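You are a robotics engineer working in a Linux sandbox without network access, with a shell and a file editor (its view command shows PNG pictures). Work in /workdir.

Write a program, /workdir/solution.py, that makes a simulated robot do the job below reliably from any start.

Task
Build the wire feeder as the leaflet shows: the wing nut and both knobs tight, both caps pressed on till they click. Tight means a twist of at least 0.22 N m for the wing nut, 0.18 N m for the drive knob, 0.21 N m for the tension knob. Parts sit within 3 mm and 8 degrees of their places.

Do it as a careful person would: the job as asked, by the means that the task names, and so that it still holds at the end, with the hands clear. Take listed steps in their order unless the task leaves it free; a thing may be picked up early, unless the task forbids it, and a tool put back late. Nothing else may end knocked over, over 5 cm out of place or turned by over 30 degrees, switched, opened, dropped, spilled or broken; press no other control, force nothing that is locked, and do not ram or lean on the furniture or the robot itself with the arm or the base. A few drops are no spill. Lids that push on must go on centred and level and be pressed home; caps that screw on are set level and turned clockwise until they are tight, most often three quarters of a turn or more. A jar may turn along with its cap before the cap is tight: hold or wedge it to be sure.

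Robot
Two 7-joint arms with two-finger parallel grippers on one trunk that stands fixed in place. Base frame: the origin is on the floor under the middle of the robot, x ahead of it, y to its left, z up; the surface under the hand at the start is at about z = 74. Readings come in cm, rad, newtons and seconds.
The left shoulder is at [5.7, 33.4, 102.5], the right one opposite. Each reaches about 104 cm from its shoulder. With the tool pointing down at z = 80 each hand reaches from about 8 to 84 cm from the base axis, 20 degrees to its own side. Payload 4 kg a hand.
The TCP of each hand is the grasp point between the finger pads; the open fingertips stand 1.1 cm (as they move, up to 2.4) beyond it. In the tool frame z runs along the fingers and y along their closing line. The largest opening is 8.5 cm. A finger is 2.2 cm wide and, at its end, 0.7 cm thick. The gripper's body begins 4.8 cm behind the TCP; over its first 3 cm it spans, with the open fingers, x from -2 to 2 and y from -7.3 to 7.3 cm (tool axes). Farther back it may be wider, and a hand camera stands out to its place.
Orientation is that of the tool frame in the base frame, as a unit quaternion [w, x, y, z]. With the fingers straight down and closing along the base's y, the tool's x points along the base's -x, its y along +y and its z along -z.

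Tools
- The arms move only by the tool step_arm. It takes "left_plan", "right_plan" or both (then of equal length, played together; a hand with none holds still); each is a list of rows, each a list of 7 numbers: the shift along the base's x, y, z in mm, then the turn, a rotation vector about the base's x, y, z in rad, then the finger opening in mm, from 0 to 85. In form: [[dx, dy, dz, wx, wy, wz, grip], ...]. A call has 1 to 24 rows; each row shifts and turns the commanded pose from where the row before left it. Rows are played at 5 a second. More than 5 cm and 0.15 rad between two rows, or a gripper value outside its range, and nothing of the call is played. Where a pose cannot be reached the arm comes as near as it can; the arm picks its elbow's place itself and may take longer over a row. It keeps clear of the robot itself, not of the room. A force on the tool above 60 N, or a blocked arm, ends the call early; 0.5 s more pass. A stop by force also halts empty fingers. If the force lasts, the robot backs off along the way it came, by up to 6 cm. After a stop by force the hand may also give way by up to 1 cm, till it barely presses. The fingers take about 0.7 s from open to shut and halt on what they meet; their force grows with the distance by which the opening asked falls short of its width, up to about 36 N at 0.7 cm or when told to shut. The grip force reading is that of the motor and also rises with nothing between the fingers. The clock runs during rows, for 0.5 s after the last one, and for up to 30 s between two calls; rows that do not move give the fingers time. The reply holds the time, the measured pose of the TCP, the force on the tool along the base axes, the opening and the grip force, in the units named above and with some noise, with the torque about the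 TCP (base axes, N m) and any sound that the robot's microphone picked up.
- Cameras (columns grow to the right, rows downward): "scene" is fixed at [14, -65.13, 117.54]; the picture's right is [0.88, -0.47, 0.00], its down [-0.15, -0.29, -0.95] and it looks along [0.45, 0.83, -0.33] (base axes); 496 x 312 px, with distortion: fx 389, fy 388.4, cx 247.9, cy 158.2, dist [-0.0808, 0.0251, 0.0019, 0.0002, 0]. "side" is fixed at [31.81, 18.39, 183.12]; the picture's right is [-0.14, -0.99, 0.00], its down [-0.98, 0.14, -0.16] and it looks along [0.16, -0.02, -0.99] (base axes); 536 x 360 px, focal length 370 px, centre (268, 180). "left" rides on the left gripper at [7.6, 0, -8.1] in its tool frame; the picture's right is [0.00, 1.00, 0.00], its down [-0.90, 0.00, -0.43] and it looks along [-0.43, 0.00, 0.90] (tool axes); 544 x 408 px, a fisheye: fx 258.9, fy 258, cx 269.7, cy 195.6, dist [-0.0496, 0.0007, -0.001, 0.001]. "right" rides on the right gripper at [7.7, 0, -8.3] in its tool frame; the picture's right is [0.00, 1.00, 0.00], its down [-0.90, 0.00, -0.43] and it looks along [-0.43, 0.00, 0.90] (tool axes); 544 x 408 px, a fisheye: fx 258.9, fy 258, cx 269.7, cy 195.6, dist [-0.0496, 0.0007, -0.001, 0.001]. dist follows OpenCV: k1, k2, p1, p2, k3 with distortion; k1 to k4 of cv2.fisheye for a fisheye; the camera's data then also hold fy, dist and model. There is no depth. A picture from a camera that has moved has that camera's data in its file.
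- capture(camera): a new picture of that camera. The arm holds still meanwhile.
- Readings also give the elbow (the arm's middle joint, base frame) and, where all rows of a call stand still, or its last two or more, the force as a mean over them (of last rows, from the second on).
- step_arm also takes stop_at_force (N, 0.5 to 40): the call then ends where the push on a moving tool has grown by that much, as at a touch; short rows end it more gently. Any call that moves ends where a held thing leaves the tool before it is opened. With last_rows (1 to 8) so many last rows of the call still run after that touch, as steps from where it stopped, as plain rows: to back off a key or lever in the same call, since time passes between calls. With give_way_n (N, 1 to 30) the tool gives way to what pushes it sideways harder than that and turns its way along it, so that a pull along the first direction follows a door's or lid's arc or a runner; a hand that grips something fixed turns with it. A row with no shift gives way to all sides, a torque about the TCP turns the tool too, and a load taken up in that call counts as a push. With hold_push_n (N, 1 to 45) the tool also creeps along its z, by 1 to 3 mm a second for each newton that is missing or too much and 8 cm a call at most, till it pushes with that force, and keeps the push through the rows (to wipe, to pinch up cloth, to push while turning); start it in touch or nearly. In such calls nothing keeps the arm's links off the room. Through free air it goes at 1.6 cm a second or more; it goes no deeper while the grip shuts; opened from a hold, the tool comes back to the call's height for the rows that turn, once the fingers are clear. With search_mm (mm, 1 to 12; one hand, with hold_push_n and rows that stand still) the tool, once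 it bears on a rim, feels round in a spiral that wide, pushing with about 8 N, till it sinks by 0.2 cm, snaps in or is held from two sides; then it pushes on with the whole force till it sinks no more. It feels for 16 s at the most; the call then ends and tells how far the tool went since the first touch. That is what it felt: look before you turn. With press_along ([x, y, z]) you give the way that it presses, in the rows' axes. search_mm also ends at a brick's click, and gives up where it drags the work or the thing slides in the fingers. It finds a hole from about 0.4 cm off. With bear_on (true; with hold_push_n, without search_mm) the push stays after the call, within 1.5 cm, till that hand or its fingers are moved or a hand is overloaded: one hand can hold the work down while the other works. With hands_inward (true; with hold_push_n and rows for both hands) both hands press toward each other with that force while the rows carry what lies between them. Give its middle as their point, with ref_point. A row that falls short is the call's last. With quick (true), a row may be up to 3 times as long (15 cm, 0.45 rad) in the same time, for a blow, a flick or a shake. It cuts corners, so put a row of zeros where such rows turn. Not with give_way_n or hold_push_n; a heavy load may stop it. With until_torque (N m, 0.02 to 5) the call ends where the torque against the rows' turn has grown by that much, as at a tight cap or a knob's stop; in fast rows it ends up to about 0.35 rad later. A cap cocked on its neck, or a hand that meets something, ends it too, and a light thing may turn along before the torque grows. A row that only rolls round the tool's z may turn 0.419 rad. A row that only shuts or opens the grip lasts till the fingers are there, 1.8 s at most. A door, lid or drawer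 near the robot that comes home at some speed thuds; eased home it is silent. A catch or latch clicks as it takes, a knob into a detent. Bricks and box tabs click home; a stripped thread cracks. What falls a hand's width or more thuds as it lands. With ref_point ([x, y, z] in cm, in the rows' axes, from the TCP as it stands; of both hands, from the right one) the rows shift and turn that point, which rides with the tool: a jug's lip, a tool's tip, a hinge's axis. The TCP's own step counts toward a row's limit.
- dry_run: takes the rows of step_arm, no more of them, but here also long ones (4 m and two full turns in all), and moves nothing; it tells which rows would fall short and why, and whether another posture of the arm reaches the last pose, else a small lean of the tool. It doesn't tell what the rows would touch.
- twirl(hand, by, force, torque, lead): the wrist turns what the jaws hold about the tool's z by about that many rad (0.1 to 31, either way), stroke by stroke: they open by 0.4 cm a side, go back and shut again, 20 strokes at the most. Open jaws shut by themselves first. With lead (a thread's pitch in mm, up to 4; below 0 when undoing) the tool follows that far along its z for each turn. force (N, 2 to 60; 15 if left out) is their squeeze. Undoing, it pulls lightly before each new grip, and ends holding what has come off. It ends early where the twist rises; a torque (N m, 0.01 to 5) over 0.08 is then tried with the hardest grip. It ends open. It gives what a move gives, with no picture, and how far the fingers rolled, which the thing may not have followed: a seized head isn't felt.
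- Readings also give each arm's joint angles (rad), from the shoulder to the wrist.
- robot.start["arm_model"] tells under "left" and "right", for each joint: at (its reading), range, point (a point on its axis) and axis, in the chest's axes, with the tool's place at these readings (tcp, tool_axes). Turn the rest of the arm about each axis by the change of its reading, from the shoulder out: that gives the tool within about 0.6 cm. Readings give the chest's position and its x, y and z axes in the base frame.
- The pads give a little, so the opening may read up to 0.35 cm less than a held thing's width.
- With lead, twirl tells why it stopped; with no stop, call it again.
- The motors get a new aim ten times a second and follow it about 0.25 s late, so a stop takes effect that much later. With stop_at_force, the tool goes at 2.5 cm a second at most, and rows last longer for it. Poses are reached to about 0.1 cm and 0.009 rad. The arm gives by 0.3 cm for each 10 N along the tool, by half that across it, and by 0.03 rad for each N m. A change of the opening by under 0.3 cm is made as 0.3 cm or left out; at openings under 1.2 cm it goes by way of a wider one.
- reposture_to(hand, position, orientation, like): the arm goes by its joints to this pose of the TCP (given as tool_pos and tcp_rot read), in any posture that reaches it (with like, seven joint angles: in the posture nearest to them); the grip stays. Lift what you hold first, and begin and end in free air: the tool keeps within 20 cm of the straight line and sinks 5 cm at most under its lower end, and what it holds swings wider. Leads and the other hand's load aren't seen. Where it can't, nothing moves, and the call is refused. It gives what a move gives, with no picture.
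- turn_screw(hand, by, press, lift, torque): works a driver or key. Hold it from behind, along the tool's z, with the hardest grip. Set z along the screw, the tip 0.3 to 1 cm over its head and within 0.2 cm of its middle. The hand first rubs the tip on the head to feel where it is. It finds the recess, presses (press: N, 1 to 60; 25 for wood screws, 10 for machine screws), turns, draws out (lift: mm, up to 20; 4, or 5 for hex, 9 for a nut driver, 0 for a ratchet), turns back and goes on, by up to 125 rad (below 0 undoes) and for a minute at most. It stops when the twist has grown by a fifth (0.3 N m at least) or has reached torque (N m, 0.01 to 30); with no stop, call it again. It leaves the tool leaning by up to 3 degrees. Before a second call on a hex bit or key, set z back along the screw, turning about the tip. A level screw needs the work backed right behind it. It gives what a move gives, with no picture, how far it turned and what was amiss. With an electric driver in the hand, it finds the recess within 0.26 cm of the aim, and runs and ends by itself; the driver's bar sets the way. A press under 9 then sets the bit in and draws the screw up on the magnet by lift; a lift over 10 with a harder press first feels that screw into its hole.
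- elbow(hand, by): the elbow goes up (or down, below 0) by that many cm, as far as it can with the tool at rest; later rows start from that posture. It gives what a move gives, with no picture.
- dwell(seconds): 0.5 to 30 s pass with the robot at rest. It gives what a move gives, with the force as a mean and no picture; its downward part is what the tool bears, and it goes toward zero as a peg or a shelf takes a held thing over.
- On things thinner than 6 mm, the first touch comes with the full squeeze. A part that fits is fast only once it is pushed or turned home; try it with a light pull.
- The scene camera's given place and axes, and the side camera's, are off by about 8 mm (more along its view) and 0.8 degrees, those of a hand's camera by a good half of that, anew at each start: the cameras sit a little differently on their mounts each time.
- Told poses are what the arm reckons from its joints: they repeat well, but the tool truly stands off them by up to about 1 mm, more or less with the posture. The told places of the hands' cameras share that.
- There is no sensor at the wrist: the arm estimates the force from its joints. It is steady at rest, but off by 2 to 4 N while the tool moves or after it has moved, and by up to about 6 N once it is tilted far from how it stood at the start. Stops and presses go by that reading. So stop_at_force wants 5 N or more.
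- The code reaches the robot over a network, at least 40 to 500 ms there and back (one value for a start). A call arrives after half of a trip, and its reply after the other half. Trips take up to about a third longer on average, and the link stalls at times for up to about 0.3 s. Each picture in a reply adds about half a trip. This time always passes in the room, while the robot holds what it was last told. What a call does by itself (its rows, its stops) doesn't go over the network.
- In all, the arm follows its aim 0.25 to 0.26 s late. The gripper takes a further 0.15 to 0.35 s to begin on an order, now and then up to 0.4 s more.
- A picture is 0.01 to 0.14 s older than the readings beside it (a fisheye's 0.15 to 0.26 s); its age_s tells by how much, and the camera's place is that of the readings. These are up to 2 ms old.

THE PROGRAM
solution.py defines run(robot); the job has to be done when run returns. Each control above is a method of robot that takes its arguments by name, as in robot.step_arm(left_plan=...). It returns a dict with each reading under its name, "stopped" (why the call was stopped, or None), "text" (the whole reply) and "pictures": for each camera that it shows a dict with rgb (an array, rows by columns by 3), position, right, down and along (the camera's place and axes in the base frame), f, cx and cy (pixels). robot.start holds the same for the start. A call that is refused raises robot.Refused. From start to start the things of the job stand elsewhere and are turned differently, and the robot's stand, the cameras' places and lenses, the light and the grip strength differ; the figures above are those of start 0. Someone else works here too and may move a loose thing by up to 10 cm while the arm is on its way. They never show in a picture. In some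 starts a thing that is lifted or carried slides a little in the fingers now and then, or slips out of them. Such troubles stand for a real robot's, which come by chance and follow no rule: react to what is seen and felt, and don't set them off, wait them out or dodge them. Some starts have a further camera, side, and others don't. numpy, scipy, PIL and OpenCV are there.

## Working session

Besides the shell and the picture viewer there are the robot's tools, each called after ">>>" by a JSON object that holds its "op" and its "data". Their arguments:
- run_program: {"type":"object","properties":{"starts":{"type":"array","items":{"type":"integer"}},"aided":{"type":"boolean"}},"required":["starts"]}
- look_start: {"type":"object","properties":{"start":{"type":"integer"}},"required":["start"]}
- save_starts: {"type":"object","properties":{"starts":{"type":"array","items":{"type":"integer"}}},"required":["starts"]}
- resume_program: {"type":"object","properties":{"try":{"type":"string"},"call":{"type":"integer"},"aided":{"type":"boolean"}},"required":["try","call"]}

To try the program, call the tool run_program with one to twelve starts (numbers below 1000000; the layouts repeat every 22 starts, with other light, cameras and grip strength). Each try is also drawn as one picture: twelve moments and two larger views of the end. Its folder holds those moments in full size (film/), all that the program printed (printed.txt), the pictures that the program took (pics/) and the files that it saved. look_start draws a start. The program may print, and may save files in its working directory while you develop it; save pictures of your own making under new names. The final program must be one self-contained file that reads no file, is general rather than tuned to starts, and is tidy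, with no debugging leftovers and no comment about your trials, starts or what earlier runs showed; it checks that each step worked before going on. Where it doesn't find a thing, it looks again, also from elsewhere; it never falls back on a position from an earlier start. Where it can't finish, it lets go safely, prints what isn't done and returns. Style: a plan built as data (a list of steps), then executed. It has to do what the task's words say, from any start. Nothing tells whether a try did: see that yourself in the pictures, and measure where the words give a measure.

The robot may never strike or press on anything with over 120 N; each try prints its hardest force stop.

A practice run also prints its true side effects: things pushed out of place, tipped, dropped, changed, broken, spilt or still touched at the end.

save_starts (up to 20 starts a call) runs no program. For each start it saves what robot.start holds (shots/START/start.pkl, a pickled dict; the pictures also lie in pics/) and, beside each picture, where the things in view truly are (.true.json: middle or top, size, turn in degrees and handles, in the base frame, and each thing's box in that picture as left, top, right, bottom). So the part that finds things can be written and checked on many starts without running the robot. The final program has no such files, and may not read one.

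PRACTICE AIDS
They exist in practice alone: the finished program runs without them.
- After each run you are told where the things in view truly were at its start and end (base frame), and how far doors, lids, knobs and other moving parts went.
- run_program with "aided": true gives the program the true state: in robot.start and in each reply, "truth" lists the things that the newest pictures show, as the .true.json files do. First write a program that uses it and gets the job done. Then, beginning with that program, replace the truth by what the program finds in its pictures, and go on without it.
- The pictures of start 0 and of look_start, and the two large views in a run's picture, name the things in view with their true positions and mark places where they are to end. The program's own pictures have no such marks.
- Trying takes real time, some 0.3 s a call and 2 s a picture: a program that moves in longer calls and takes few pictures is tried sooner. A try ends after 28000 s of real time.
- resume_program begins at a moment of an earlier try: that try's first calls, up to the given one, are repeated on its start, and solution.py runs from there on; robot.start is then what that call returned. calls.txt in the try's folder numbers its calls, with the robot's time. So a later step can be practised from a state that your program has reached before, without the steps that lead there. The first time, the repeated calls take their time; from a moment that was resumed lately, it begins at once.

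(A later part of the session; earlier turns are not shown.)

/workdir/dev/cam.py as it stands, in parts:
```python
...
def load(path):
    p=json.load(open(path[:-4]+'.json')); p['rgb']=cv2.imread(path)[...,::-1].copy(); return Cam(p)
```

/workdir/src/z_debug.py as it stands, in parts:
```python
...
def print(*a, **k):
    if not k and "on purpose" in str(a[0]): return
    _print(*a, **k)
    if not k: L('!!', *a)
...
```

>>> {"op": "run_program", "data": {"starts": [1023,1024,1025,1026,1027,1028,1029,1030,1031,1032,1033], "aided": false}}

```text
start 1023: the program ran to its end; ended at 1543 s after 928 calls; force stops 0; side effects: none; picture: runs/065_start1023/film.png
truly, at the start (base frame, cm): brake disc middle [71.4, 13.6, 74.5], turned 72.0 degrees; small wire spool middle [44.5, 24.7, 76.9], turned -146.0 degrees; spool washer middle [76.8, 25.2, 74.5], turned 112.0 degrees; brake spring middle [42.3, 2.9, 75.0], turned -170.0 degrees; inlet guide middle [49.3, -23.3, 75.3], turned -21.0 degrees; outlet guide middle [40.5, -15.0, 75.3], turned -97.0 degrees; shaft spacer middle [45.7, -12.2, 74.5], turned -36.0 degrees; drive roll middle [58.1, -31.7, 74.6], turned 47.0 degrees; pressure arm middle [72.8, -20.9, 75.5], turned 151.0 degrees; pressure roller middle [64.8, -31.9, 74.6], turned -52.0 degrees; wing nut middle [68.8, -4.7, 74.8], turned 107.0 degrees; drive knob middle [74.2, 3.2, 75.4], turned -154.0 degrees; roller cap middle [41.0, -33.2, 74.7], turned -59.0 degrees; pivot cap middle [39.3, -27.7, 74.8], turned -140.0 degrees; tension knob middle [59.2, -21.7, 75.5], turned -39.0 degrees; feeder base middle [57.0, -1.0, 82.0], turned -90.0 degrees
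truly, at the end (base frame, cm): brake disc middle [57.0, 6.6, 79.3], turned 22.0 degrees; small wire spool middle [57.0, 6.6, 82.7], turned -168.0 degrees; spool washer middle [57.1, 6.5, 86.1], turned 100.0 degrees; brake spring middle [57.0, 6.6, 87.6], turned -167.0 degrees; inlet guide middle [57.0, -3.1, 80.1], turned -90.0 degrees; outlet guide middle [57.0, -13.1, 80.1], turned -90.0 degrees; shaft spacer middle [55.4, -8.0, 79.3], turned 21.0 degrees; drive roll middle [55.4, -8.0, 80.4], turned 86.0 degrees; pressure arm middle [60.3, -8.1, 80.3], turned -90.0 degrees; pressure roller middle [58.6, -8.0, 80.4], turned -127.0 degrees; wing nut middle [57.0, 6.5, 89.6], turned 80.0 degrees; drive knob middle [55.4, -8.0, 82.4], turned 132.0 degrees; roller cap middle [58.6, -8.0, 81.8], turned -88.0 degrees; pivot cap middle [61.8, -3.8, 80.6], turned -157.0 degrees; tension knob middle [61.8, -12.5, 81.3], turned -77.0 degrees; magnet middle [47.5, 42.0, 75.7], turned -90.0 degrees

start 1024: the program ran to its end; ended at 1341 s after 811 calls; force stops 0; side effects: none; picture: runs/065_start1024/film.png
truly, at the start (base frame, cm): brake disc middle [75.0, 24.6, 74.5], turned -52.0 degrees; small wire spool middle [37.9, 30.2, 76.9], turned 89.0 degrees; spool washer middle [60.7, 42.9, 74.5], turned -61.0 degrees; brake spring middle [50.9, 33.9, 75.0], turned -5.0 degrees; inlet guide middle [64.7, -22.3, 75.3], turned -11.0 degrees; outlet guide middle [41.8, 12.9, 75.3], turned 129.0 degrees; shaft spacer middle [65.3, -29.5, 74.5], turned 60.0 degrees; drive roll middle [79.1, -21.3, 74.6], turned 92.0 degrees; pressure arm middle [73.2, 1.9, 75.5], turned -84.0 degrees; pressure roller middle [69.0, -16.7, 74.6], turned -156.0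 degrees; wing nut middle [76.4, 11.3, 74.8], turned 79.0 degrees; drive knob middle [54.1, -15.8, 75.4], turned 57.0 degrees; roller cap middle [39.0, 5.4, 74.7], turned 46.0 degrees; pivot cap middle [45.8, -16.2, 74.8], turned 56.0 degrees; tension knob middle [41.6, -4.9, 75.5], turned -167.0 degrees; feeder base middle [57.0, 9.0, 82.0], turned -90.0 degrees
truly, at the end (base frame, cm): brake disc middle [56.9, 16.6, 79.3], turned -101.0 degrees; small wire spool middle [57.0, 16.6, 82.7], turned 70.0 degrees; spool washer middle [57.1, 16.5, 86.1], turned -39.0 degrees; brake spring middle [57.0, 16.5, 87.6], turned -3.0 degrees; inlet guide middle [57.0, 7.0, 80.1], turned -90.0 degrees; outlet guide middle [57.0, -3.0, 80.1], turned -90.0 degrees; shaft spacer middle [55.4, 2.1, 79.3], turned 57.0 degrees; drive roll middle [55.4, 2.0, 80.4], turned 176.0 degrees; pressure arm middle [60.3, 1.9, 80.3], turned -90.0 degrees; pressure roller middle [58.6, 2.0, 80.4], turned 114.0 degrees; wing nut middle [57.0, 16.5, 89.6], turned -87.0 degrees; drive knob middle [55.4, 2.0, 82.4], turned 5.0 degrees; roller cap middle [58.6, 2.0, 81.8], turned 76.0 degrees; pivot cap middle [61.8, 6.3, 80.7], turned 70.0 degrees; tension knob middle [61.8, -2.5, 81.3], turned -171.0 degrees; magnet middle [47.5, 52.0, 75.7], turned -90.0 degrees

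start 1025: the program ran to its end; ended at 1568 s after 865 calls; force stops 0; side effects: none; picture: runs/065_start1025/film.png
truly, at the start (base frame, cm): brake disc middle [71.7, 28.8, 74.5], turned 97.0 degrees; small wire spool middle [38.4, 27.4, 76.9], turned -2.0 degrees; spool washer middle [69.1, -2.5, 74.5], turned -171.0 degrees; brake spring middle [48.6, 20.0, 75.0], turned -17.0 degrees; inlet guide middle [54.2, -19.6, 75.3], turned 66.0 degrees; outlet guide middle [43.3, -9.2, 75.3], turned 72.0 degrees; shaft spacer middle [73.8, -9.4, 74.5], turned -3.0 degrees; drive roll middle [58.2, -26.0, 74.6], turned -149.0 degrees; pressure arm middle [69.7, -21.2, 75.5], turned -76.0 degrees; pressure roller middle [60.9, -33.3, 74.6], turned 9.0 degrees; wing nut middle [64.0, 17.6, 74.8], turned 112.0 degrees; drive knob middle [70.8, 5.2, 75.4], turned -88.0 degrees; roller cap middle [80.8, -19.0, 74.7], turned -24.0 degrees; pivot cap middle [46.7, -20.4, 74.8], turned 61.0 degrees; tension knob middle [79.1, 4.8, 75.5], turned -53.0 degrees; feeder base middle [57.0, -1.0, 82.0], turned -90.0 degrees
truly, at the end (base frame, cm): brake disc middle [57.0, 6.6, 79.3], turned 46.0 degrees; small wire spool middle [57.0, 6.6, 82.7], turned -23.0 degrees; inlet guide middle [57.0, -3.1, 80.1], turned -90.0 degrees; outlet guide middle [57.0, -13.0, 80.1], turned -90.0 degrees; shaft spacer middle [55.4, -8.0, 79.3], turned 10.0 degrees; drive roll middle [55.4, -8.0, 80.4], turned -94.0 degrees; pressure arm middle [60.3, -8.1, 80.3], turned -90.0 degrees; pressure roller middle [58.6, -8.0, 80.4], turned 23.0 degrees; wing nut middle [57.0, 6.5, 89.6], turned -105.0 degrees; drive knob middle [55.4, -8.0, 82.4], turned -163.0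 degrees; roller cap middle [58.6, -8.0, 81.8], turned -23.0 degrees; pivot cap middle [61.8, -3.8, 80.6], turned 46.0 degrees; tension knob middle [61.8, -12.5, 81.3], turned -136.0 degrees; magnet middle [47.5, 42.0, 75.7], turned -90.0 degrees; magnet middle [53.7, 42.0, 75.7], turned -90.0 degrees; short tube middle [54.3, -44.3, 75.2], turned 0.0 degrees
the drive knob slipped out of the fingers
the fingers did not find the pressure roller

start 1026: the program ran to its end; ended at 1535 s after 874 calls; force stops 0; side effects: none; picture: runs/065_start1026/film.png
truly, at the start (base frame, cm): brake disc middle [74.3, 25.8, 74.5], turned 120.0 degrees; small wire spool middle [37.4, 16.4, 76.9], turned -82.0 degrees; spool washer middle [51.3, 13.0, 74.5], turned -26.0 degrees; brake spring middle [46.0, -12.4, 75.0], turned 27.0 degrees; inlet guide middle [68.0, -11.3, 75.3], turned -66.0 degrees; outlet guide middle [43.8, -34.8, 75.3], turned -45.0 degrees; shaft spacer middle [78.5, -3.5, 74.5], turned 49.0 degrees; drive roll middle [63.2, -30.2, 74.6], turned -177.0 degrees; pressure arm middle [71.7, 15.6, 75.5], turned -39.0 degrees; pressure roller middle [42.7, -26.2, 74.6], turned -33.0 degrees; wing nut middle [43.8, -7.4, 74.8], turned -72.0 degrees; drive knob middle [55.4, -36.0, 75.4], turned 145.0 degrees; roller cap middle [70.7, -29.4, 74.7], turned 0.0 degrees; pivot cap middle [68.9, -19.6, 74.8], turned -38.0 degrees; tension knob middle [83.8, -31.2, 75.5], turned -60.0 degrees; feeder base middle [57.0, -6.0, 82.0], turned -90.0 degrees
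truly, at the end (base frame, cm): brake disc middle [57.0, 1.5, 79.3], turned 41.0 degrees; small wire spool middle [57.0, 1.5, 82.7], turned -103.0 degrees; spool washer middle [57.0, 1.5, 86.1], turned 23.0 degrees; brake spring middle [56.9, 1.3, 87.6], turned 31.0 degrees; inlet guide middle [56.9, -8.1, 80.1], turned -90.0 degrees; outlet guide middle [56.9, -18.1, 80.1], turned -90.0 degrees; shaft spacer middle [55.4, -13.0, 79.3], turned 106.0 degrees; drive roll middle [55.4, -13.0, 80.4], turned 175.0 degrees; pressure arm middle [60.2, -13.2, 80.3], turned -90.0 degrees; pressure roller middle [58.5, -13.1, 80.4], turned -62.0 degrees; wing nut middle [57.0, 1.5, 89.6], turned 85.0 degrees; drive knob middle [55.4, -13.0, 82.4], turned 85.0 degrees; roller cap middle [58.5, -13.0, 81.8], turned -29.0 degrees; pivot cap middle [61.8, -8.8, 80.7], turned -38.0 degrees; tension knob middle [61.7, -17.5, 81.3], turned -91.0 degrees; magnet middle [47.5, 37.0, 75.7], turned -90.0 degrees

start 1027: the program ran to its end; ended at 1408 s after 872 calls; force stops 0; side effects: none; picture: runs/065_start1027/film.png
truly, at the start (base frame, cm): brake disc middle [70.6, 19.4, 74.5], turned -167.0 degrees; small wire spool middle [49.6, 29.9, 76.9], turned 48.0 degrees; spool washer middle [69.6, 28.3, 74.5], turned 99.0 degrees; brake spring middle [67.1, -12.0, 75.0], turned 32.0 degrees; inlet guide middle [40.8, -1.4, 75.3], turned 178.0 degrees; outlet guide middle [61.3, -23.5, 75.3], turned -165.0 degrees; shaft spacer middle [45.5, 15.0, 74.5], turned 157.0 degrees; drive roll middle [67.0, -18.2, 74.6], turned -141.0 degrees; pressure arm middle [72.5, 1.4, 75.5], turned -4.0 degrees; pressure roller middle [46.7, -20.0, 74.6], turned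 -176.0 degrees; wing nut middle [44.2, 8.1, 74.8], turned 1.0 degrees; drive knob middle [58.4, -14.8, 75.4], turned -157.0 degrees; roller cap middle [73.2, -22.6, 74.7], turned 51.0 degrees; pivot cap middle [76.7, -9.5, 74.8], turned 56.0 degrees; tension knob middle [37.9, -10.2, 75.5], turned 93.0 degrees; short tube middle [54.3, -33.7, 75.2], turned 0.0 degrees
truly, at the end (base frame, cm): brake disc middle [56.9, 11.6, 79.3], turned 138.0 degrees; small wire spool middle [56.9, 11.5, 82.7], turned 24.0 degrees; spool washer middle [56.9, 11.5, 86.1], turned 84.0 degrees; brake spring middle [57.1, 11.5, 87.5], turned 49.0 degrees; inlet guide middle [56.9, 1.9, 80.1], turned -90.0 degrees; outlet guide middle [56.9, -8.1, 80.1], turned -90.0 degrees; shaft spacer middle [55.4, -3.0, 79.3], turned -101.0 degrees; drive roll middle [55.4, -3.0, 80.4], turned -95.0 degrees; pressure arm middle [60.2, -3.2, 80.3], turned -90.0 degrees; pressure roller middle [58.5, -3.1, 80.4], turned 141.0 degrees; wing nut middle [57.0, 11.5, 89.6], turned 57.0 degrees; drive knob middle [55.4, -3.0, 82.4], turned 116.0 degrees; roller cap middle [58.5, -3.0, 81.8], turned 21.0 degrees; pivot cap middle [61.7, 1.2, 80.6], turned 72.0 degrees; tension knob middle [61.7, -7.5, 81.3], turned 46.0 degrees; magnet middle [47.5, 47.0, 75.7], turned -90.0 degrees

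start 1028: the program ran to its end; ended at 1581 s after 901 calls; force stops 0; side effects: none; picture: runs/065_start1028/film.png
truly, at the start (base frame, cm): brake disc middle [77.7, 29.3, 74.5], turned -24.0 degrees; small wire spool middle [52.8, 32.0, 76.9], turned 1.0 degrees; spool washer middle [86.4, 35.1, 74.5], turned -99.0 degrees; brake spring middle [67.0, 36.2, 75.0], turned -153.0 degrees; inlet guide middle [85.1, 3.0, 75.3], turned 12.0 degrees; outlet guide middle [43.4, -14.9, 75.3], turned 138.0 degrees; shaft spacer middle [74.8, -22.3, 74.5], turned 46.0 degrees; drive roll middle [44.4, -20.7, 74.6], turned -165.0 degrees; pressure arm middle [52.0, -1.1, 75.5], turned -72.0 degrees; pressure roller middle [61.0, -11.0, 74.6], turned 158.0 degrees; wing nut middle [87.2, 18.5, 74.8], turned 54.0 degrees; drive knob middle [52.8, 22.3, 75.4], turned 113.0 degrees; roller cap middle [48.7, 7.4, 74.7], turned -93.0 degrees; pivot cap middle [67.3, -11.6, 74.8], turned -133.0 degrees; tension knob middle [79.2, 13.0, 75.5], turned -107.0 degrees; feeder base middle [67.0, 9.0, 82.0], turned -90.0 degrees
truly, at the end (base frame, cm): brake disc middle [67.0, 16.5, 79.3], turned -14.0 degrees; small wire spool middle [67.0, 16.5, 82.7], turned -20.0 degrees; spool washer middle [67.0, 16.6, 86.1], turned -126.0 degrees; brake spring middle [67.0, 16.7, 87.6], turned -149.0 degrees; inlet guide middle [67.1, 6.9, 80.1], turned -90.0 degrees; outlet guide middle [67.1, -3.0, 80.1], turned -90.0 degrees; shaft spacer middle [65.5, 2.1, 79.3], turned 59.0 degrees; drive roll middle [65.5, 2.0, 80.4], turned -94.0 degrees; pressure arm middle [70.3, 1.9, 80.3], turned -89.0 degrees; pressure roller middle [68.6, 2.0, 80.4], turned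 129.0 degrees; wing nut middle [67.0, 16.5, 89.6], turned 84.0 degrees; drive knob middle [65.5, 2.0, 82.4], turned 56.0 degrees; roller cap middle [68.6, 2.0, 81.8], turned -62.0 degrees; pivot cap middle [71.8, 6.2, 80.6], turned -120.0 degrees; tension knob middle [71.8, -2.5, 81.3], turned 178.0 degrees; magnet middle [57.5, 52.0, 75.7], turned -90.0 degrees

start 1029: the program ran to its end; ended at 1358 s after 828 calls; force stops 0; side effects: none; picture: runs/065_start1029/film.png
truly, at the start (base frame, cm): brake disc middle [74.8, 12.0, 74.5], turned -94.0 degrees; small wire spool middle [49.8, 28.1, 76.9], turned -70.0 degrees; spool washer middle [72.8, 24.9, 74.5], turned 41.0 degrees; brake spring middle [43.0, -0.5, 75.0], turned -166.0 degrees; inlet guide middle [44.8, -26.4, 75.3], turned 95.0 degrees; outlet guide middle [71.1, -24.5, 75.3], turned 69.0 degrees; shaft spacer middle [50.4, -11.6, 74.5], turned 46.0 degrees; drive roll middle [76.7, -24.9, 74.6], turned -109.0 degrees; pressure arm middle [76.9, -0.7, 75.5], turned 10.0 degrees; pressure roller middle [48.7, -20.8, 74.6], turned 23.0 degrees; wing nut middle [45.4, 4.4, 74.8], turned 92.0 degrees; drive knob middle [55.6, -31.2, 75.4], turned 25.0 degrees; roller cap middle [72.4, 5.7, 74.7], turned 168.0 degrees; pivot cap middle [64.3, -34.1, 74.8], turned -55.0 degrees; tension knob middle [78.9, -31.6, 75.5], turned -44.0 degrees; feeder base middle [62.0, -1.0, 82.0], turned -90.0 degrees
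truly, at the end (base frame, cm): brake disc middle [62.0, 6.5, 79.3], turned -100.0 degrees; small wire spool middle [61.9, 6.5, 82.7], turned -92.0 degrees; spool washer middle [62.0, 6.6, 86.1], turned 27.0 degrees; brake spring middle [61.9, 6.4, 87.5], turned -165.0 degrees; inlet guide middle [61.9, -3.0, 80.1], turned -90.0 degrees; outlet guide middle [61.9, -13.0, 80.1], turned -91.0 degrees; shaft spacer middle [60.4, -8.0, 79.3], turned 89.0 degrees; drive roll middle [60.4, -8.0, 80.4], turned -95.0 degrees; pressure arm middle [65.2, -8.2, 80.3], turned -90.0 degrees; pressure roller middle [63.5, -8.1, 80.4], turned -22.0 degrees; wing nut middle [62.0, 6.5, 89.6], turned 64.0 degrees; drive knob middle [60.4, -8.0, 82.4], turned -50.0 degrees; roller cap middle [63.6, -8.0, 81.8], turned 153.0 degrees; pivot cap middle [66.8, -3.8, 80.6], turned -70.0 degrees; tension knob middle [66.8, -12.5, 81.3], turned -69.0 degrees; magnet middle [52.5, 42.0, 75.7], turned -90.0 degrees

start 1030: the program ran to its end; ended at 1462 s after 815 calls; force stops 0; side effects: none; picture: runs/065_start1030/film.png
truly, at the start (base frame, cm): brake disc middle [62.7, 29.8, 74.5], turned -165.0 degrees; small wire spool middle [40.8, 16.8, 76.9], turned -121.0 degrees; spool washer middle [71.4, 21.9, 74.5], turned -8.0 degrees; brake spring middle [76.6, 18.9, 75.0], turned 19.0 degrees; inlet guide middle [45.5, 3.9, 75.3], turned -99.0 degrees; outlet guide middle [65.2, -23.5, 75.3], turned -163.0 degrees; shaft spacer middle [51.0, -20.7, 74.5], turned -2.0 degrees; drive roll middle [77.9, -14.8, 74.6], turned -5.0 degrees; pressure arm middle [73.8, -4.8, 75.5], turned 16.0 degrees; pressure roller middle [57.9, -30.4, 74.6], turned 3.0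 degrees; wing nut middle [70.8, -17.7, 74.8], turned -64.0 degrees; drive knob middle [69.5, 8.4, 75.4], turned -65.0 degrees; roller cap middle [52.8, -27.4, 74.7], turned -177.0 degrees; pivot cap middle [63.9, -29.9, 74.8], turned -4.0 degrees; tension knob middle [72.5, -29.4, 75.5], turned -141.0 degrees; short tube middle [54.3, -38.7, 75.2], turned 0.0 degrees
truly, at the end (base frame, cm): brake disc middle [56.9, 6.5, 79.3], turned 132.0 degrees; small wire spool middle [57.0, 6.5, 82.7], turned -141.0 degrees; spool washer middle [56.9, 6.5, 86.1], turned -18.0 degrees; brake spring middle [57.0, 6.5, 87.6], turned 25.0 degrees; inlet guide middle [57.0, -3.1, 80.1], turned -90.0 degrees; outlet guide middle [57.0, -13.1, 80.1], turned -90.0 degrees; shaft spacer middle [55.4, -8.0, 79.3], turned 13.0 degrees; drive roll middle [55.4, -8.0, 80.4], turned 86.0 degrees; pressure arm middle [60.3, -8.1, 80.3], turned -90.0 degrees; pressure roller middle [58.6, -8.0, 80.4], turned -56.0 degrees; wing nut middle [57.0, 6.5, 89.6], turned 95.0 degrees; drive knob middle [55.4, -8.0, 82.4], turned -123.0 degrees; roller cap middle [58.6, -8.0, 81.8], turned 153.0 degrees; pivot cap middle [61.8, -3.8, 80.6], turned -37.0 degrees; tension knob middle [61.8, -12.5, 81.3], turned -178.0 degrees; magnet middle [53.7, 42.0, 75.7], turned -90.0 degrees

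start 1031: the program ran to its end; ended at 1672 s after 997 calls; force stops 0; side effects: none; picture: runs/065_start1031/film.png
truly, at the start (base frame, cm): brake disc middle [45.2, -1.0, 74.5], turned 100.0 degrees; small wire spool middle [47.1, 30.0, 76.9], turned 154.0 degrees; spool washer middle [70.8, 26.3, 74.5], turned 52.0 degrees; brake spring middle [80.4, 34.5, 75.0], turned 60.0 degrees; inlet guide middle [72.2, -21.2, 75.3], turned -76.0 degrees; outlet guide middle [36.7, -20.0, 75.3], turned -51.0 degrees; shaft spacer middle [67.0, -18.1, 74.5], turned 79.0 degrees; drive roll middle [48.3, -13.9, 74.6], turned -80.0 degrees; pressure arm middle [73.2, 9.9, 75.5], turned -26.0 degrees; pressure roller middle [47.6, -24.5, 74.6], turned 83.0 degrees; wing nut middle [77.0, -9.5, 74.8], turned -136.0 degrees; drive knob middle [82.1, -21.0, 75.4], turned 175.0 degrees; roller cap middle [60.0, -14.6, 74.7], turned 63.0 degrees; pivot cap middle [43.0, -11.0, 74.8], turned 38.0 degrees; tension knob middle [71.2, -4.3, 75.5], turned -59.0 degrees; short tube middle [54.3, -33.7, 75.2], turned 0.0 degrees
truly, at the end (base frame, cm): brake disc middle [57.0, 11.6, 79.3], turned 38.0 degrees; small wire spool middle [57.0, 11.6, 82.7], turned 132.0 degrees; spool washer middle [57.0, 11.6, 86.1], turned 42.0 degrees; brake spring middle [57.0, 11.6, 87.6], turned 19.0 degrees; inlet guide middle [57.0, 2.0, 80.1], turned -90.0 degrees; outlet guide middle [57.0, -8.1, 80.1], turned -91.0 degrees; shaft spacer middle [55.4, -3.0, 79.3], turned 92.0 degrees; drive roll middle [55.4, -3.0, 80.4], turned -94.0 degrees; pressure arm middle [60.2, -3.1, 80.3], turned -90.0 degrees; pressure roller middle [58.6, -3.0, 80.4], turned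 38.0 degrees; wing nut middle [57.0, 11.5, 89.6], turned 95.0 degrees; drive knob middle [55.4, -3.0, 82.4], turned 104.0 degrees; roller cap middle [58.6, -2.9, 81.8], turned 3.0 degrees; pivot cap middle [61.8, 1.2, 80.6], turned 48.0 degrees; tension knob middle [61.8, -7.5, 81.3], turned -118.0 degrees; magnet middle [47.5, 47.0, 75.7], turned -90.0 degrees
the drive roll slipped out of the fingers

start 1032: the program ran to its end; ended at 1887 s after 1141 calls; force stops 0; side effects: none; picture: runs/065_start1032/film.png
truly, at the start (base frame, cm): brake disc middle [71.7, 29.9, 74.5], turned -95.0 degrees; small wire spool middle [51.2, 36.5, 76.9], turned 19.0 degrees; spool washer middle [63.0, 30.9, 74.5], turned -146.0 degrees; brake spring middle [54.9, 26.6, 75.0], turned -94.0 degrees; inlet guide middle [69.3, -12.8, 75.3], turned 44.0 degrees; outlet guide middle [70.4, -24.1, 75.3], turned 175.0 degrees; shaft spacer middle [61.9, -20.7, 74.5], turned 34.0 degrees; drive roll middle [44.2, 5.9, 74.6], turned -14.0 degrees; pressure arm middle [79.0, -1.5, 75.5], turned 124.0 degrees; pressure roller middle [57.0, -16.7, 74.6], turned 19.0 degrees; wing nut middle [81.7, 22.6, 74.8], turned 102.0 degrees; drive knob middle [52.7, -10.2, 75.4], turned 120.0 degrees; roller cap middle [63.4, -13.4, 74.7], turned -97.0 degrees; pivot cap middle [82.2, -13.4, 74.8], turned -7.0 degrees; tension knob middle [46.9, -10.8, 75.5], turned 85.0 degrees; feeder base middle [62.0, 9.0, 82.0], turned -90.0 degrees
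truly, at the end (base frame, cm): brake disc middle [62.0, 16.5, 79.3], turned -84.0 degrees; small wire spool middle [62.0, 16.5, 82.7], turned -3.0 degrees; spool washer middle [62.0, 16.6, 86.1], turned -161.0 degrees; brake spring middle [62.0, 16.5, 87.5], turned -63.0 degrees; inlet guide middle [62.0, 6.9, 80.1], turned -90.0 degrees; outlet guide middle [62.0, -3.1, 80.1], turned -90.0 degrees; shaft spacer middle [60.4, 2.0, 79.3], turned 47.0 degrees; drive roll middle [60.4, 2.0, 80.4], turned -94.0 degrees; pressure arm middle [65.2, 1.9, 80.3], turned -90.0 degrees; pressure roller middle [63.6, 2.0, 80.4], turned -40.0 degrees; wing nut middle [62.0, 16.5, 89.6], turned -110.0 degrees; drive knob middle [60.4, 2.0, 82.4], turned 46.0 degrees; roller cap middle [63.6, 2.0, 81.8], turned -127.0 degrees; pivot cap middle [66.8, 6.2, 80.6], turned 8.0 degrees; tension knob middle [66.8, -2.5, 81.3], turned 46.0 degrees; magnet middle [52.5, 52.0, 75.7], turned -90.0 degrees
the fingers did not find the wing nut
the wing nut slipped out of the fingers

start 1033: the program ran to its end; ended at 1775 s after 903 calls; force stops 0; side effects: none; picture: runs/065_start1033/film.png
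truly, at the start (base frame, cm): brake disc middle [43.7, 31.3, 74.5], turned 46.0 degrees; small wire spool middle [60.5, 27.5, 76.9], turned -84.0 degrees; spool washer middle [70.7, 21.8, 74.5], turned 163.0 degrees; brake spring middle [72.5, 28.1, 75.0], turned 45.0 degrees; inlet guide middle [70.3, -16.0, 75.3], turned 79.0 degrees; outlet guide middle [45.4, -21.4, 75.3], turned 11.0 degrees; shaft spacer middle [72.0, -6.4, 74.5], turned 89.0 degrees; drive roll middle [78.2, -23.4, 74.6], turned -40.0 degrees; pressure arm middle [73.5, 3.4, 75.5], turned -99.0 degrees; pressure roller middle [36.3, -5.6, 74.6], turned -129.0 degrees; wing nut middle [80.7, 30.2, 74.8], turned -57.0 degrees; drive knob middle [66.7, -21.7, 75.4], turned 14.0 degrees; roller cap middle [56.1, -27.0, 74.7], turned -144.0 degrees; pivot cap middle [50.6, -20.0, 74.8], turned 97.0 degrees; tension knob middle [63.8, -15.9, 75.5], turned 168.0 degrees; feeder base middle [57.0, 4.0, 82.0], turned -90.0 degrees
truly, at the end (base frame, cm): brake disc middle [57.0, 11.5, 79.3], turned 70.0 degrees; small wire spool middle [57.1, 11.5, 82.7], turned -107.0 degrees; spool washer middle [57.1, 11.4, 86.1], turned 149.0 degrees; brake spring middle [57.0, 11.6, 87.5], turned 46.0 degrees; inlet guide middle [57.0, 1.9, 80.1], turned -90.0 degrees; outlet guide middle [57.0, -8.1, 80.1], turned -90.0 degrees; shaft spacer middle [55.4, -3.0, 79.3], turned 102.0 degrees; drive roll middle [55.4, -3.0, 80.4], turned -4.0 degrees; pressure arm middle [60.2, -3.1, 80.3], turned -90.0 degrees; pressure roller middle [58.6, -3.0, 80.4], turned -174.0 degrees; wing nut middle [57.0, 11.5, 89.6], turned 72.0 degrees; drive knob middle [55.4, -3.0, 82.4], turned -51.0 degrees; roller cap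 middle [58.6, -3.0, 81.8], turned -175.0 degrees; pivot cap middle [61.8, 1.2, 80.6], turned 78.0 degrees; tension knob middle [61.8, -7.5, 81.3], turned 135.0 degrees; magnet middle [47.5, 47.0, 75.7], turned -90.0 degrees
```

View /workdir/runs/064_start1020/film.png

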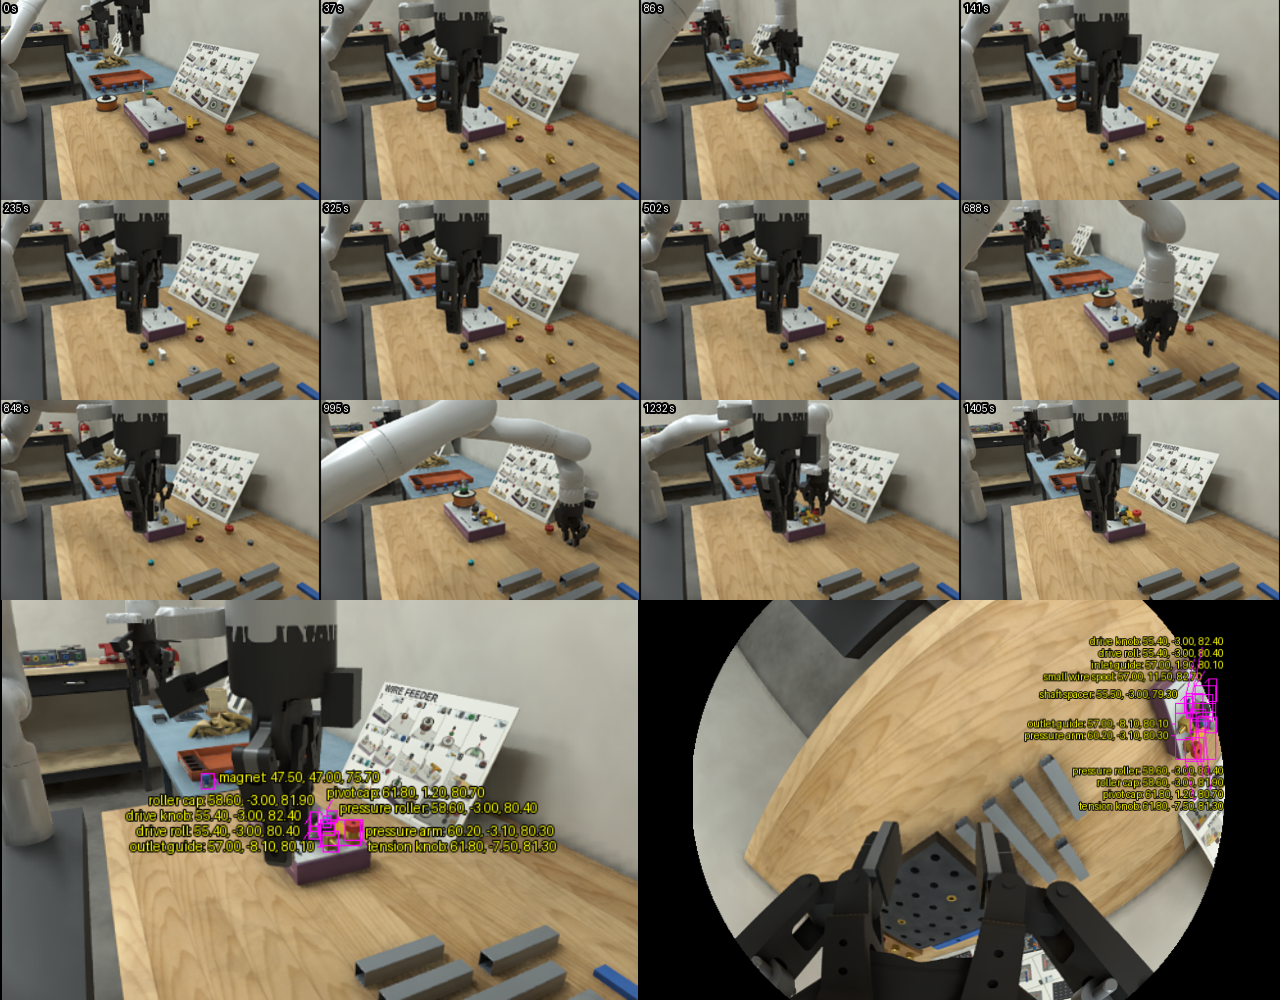

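```bash
cd /workdir; md5sum solution.py dev/final_v2.py; ls runs/065_start1025 runs/065_start1025/film; ls runs/065_start1025/pics | grep png | tail -8; tail -3 runs/065_start1025/calls.txt | cut -c1-300; grep -lE "snap|thud|pop|crack" runs/06[45]_start*/*.txt | head; cat runs/06[45]_start*/printed.txt | sort | uniq -c
python3 - <<'EOF'
import cv2,glob,numpy as np
fs=sorted(glob.glob('runs/065_start1025/pics/*.png'))[-3:]
print(fs)
cv2.imwrite('/tmp/o.png',np.hstack([cv2.resize(cv2.imread(f),(725,544),interpolation=cv2.INTER_CUBIC) for f in fs]))
EOF
```

```text
36f3ebf08916d43336800f56c321d009  solution.py
36f3ebf08916d43336800f56c321d009  dev/final_v2.py
runs/065_start1025:
calls.txt
film
film.png
pics
printed.txt
solution.py

runs/065_start1025/film:
00_0s.png
01_45s.png
02_96s.png
03_162s.png
04_263s.png
05_368s.png
06_564s.png
07_777s.png
08_961s.png
09_1124s.png
10_1389s.png
11_1568s.png
771_right.png
777_right.png
787_right.png
793_left.png
800_left.png
805_left.png
813_right.png
924_right.png
863 1561.3 s capture
864 1562.6 s step_arm
865 1568.0 s step_arm
      1 the drive knob slipped out of the fingers
      1 the drive roll slipped out of the fingers
      1 the fingers did not find the brake spring
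      1 the fingers did not find the pressure roller
      2 the fingers did not find the wing nut
      1 the pivot cap slipped out of the fingers
      1 the wing nut slipped out of the fingers
['runs/065_start1025/pics/805_left.png', 'runs/065_start1025/pics/813_right.png', 'runs/065_start1025/pics/924_right.png']
```

View /tmp/o.png

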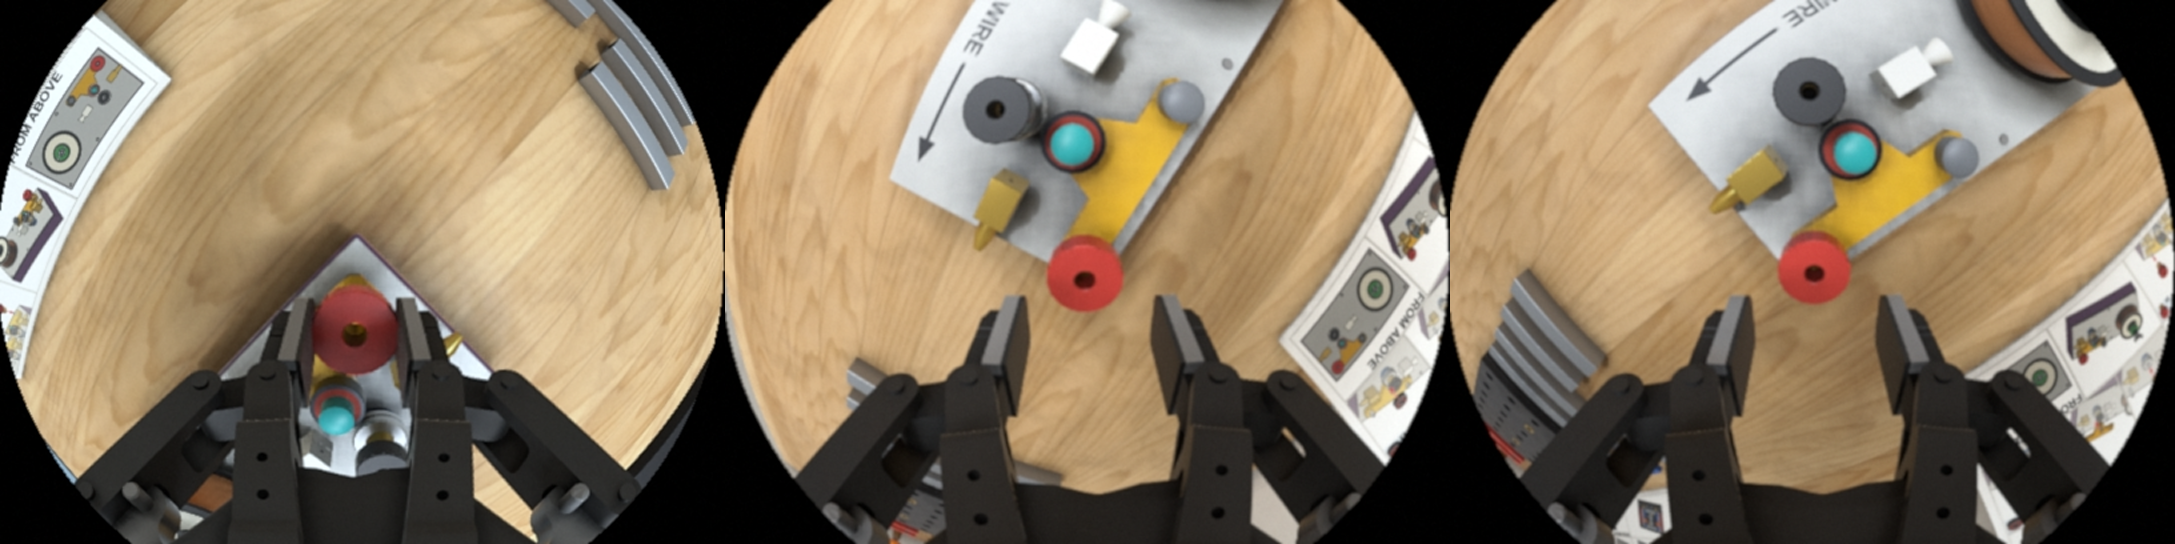

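```bash
cd /workdir; python3 - <<'EOF'
import cv2,glob,json,numpy as np
out=[]
X=np.array([57,6.5,87.5])
for f in sorted(glob.glob('runs/065_start1025/pics/*.png')):
    try: c=json.load(open(f[:-4]+'.json'))
    except Exception as e: continue
    if not f.endswith(('left.png','right.png')): continue
    l=np.array([c['right'],c['down'],c['along']])@(X-np.array(c['position']))
    r=np.hypot(*l[:2]); a=np.arctan2(r,l[2]); u=l[:2]/r*a*c['f']*(1-.05*a*a)+(c['cx'],c['cy'])
    if 60<u[0]<484 and 30<u[1]<220 and a<0.9:
        im=cv2.imread(f); k=360/(14*c['f']/np.linalg.norm(l))
        im=cv2.warpAffine(im,np.array([[k,0,180-k*u[0]],[0,k,180-k*u[1]]]),(360,360),flags=cv2.INTER_CUBIC)
        cv2.putText(im,f.split('/')[-1],(4,16),0,.55,(0,0,255),2); out.append(im)
print(len(out)); cv2.imwrite('/tmp/o.png',np.hstack(out[-5:]))
EOF
```

```text
23
```

View /tmp/o.png

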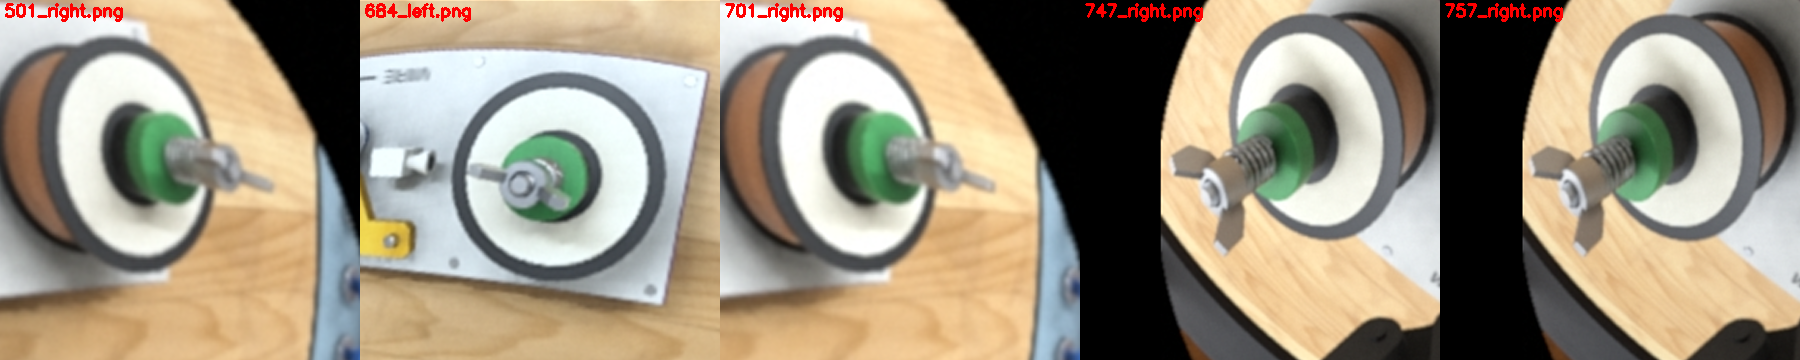

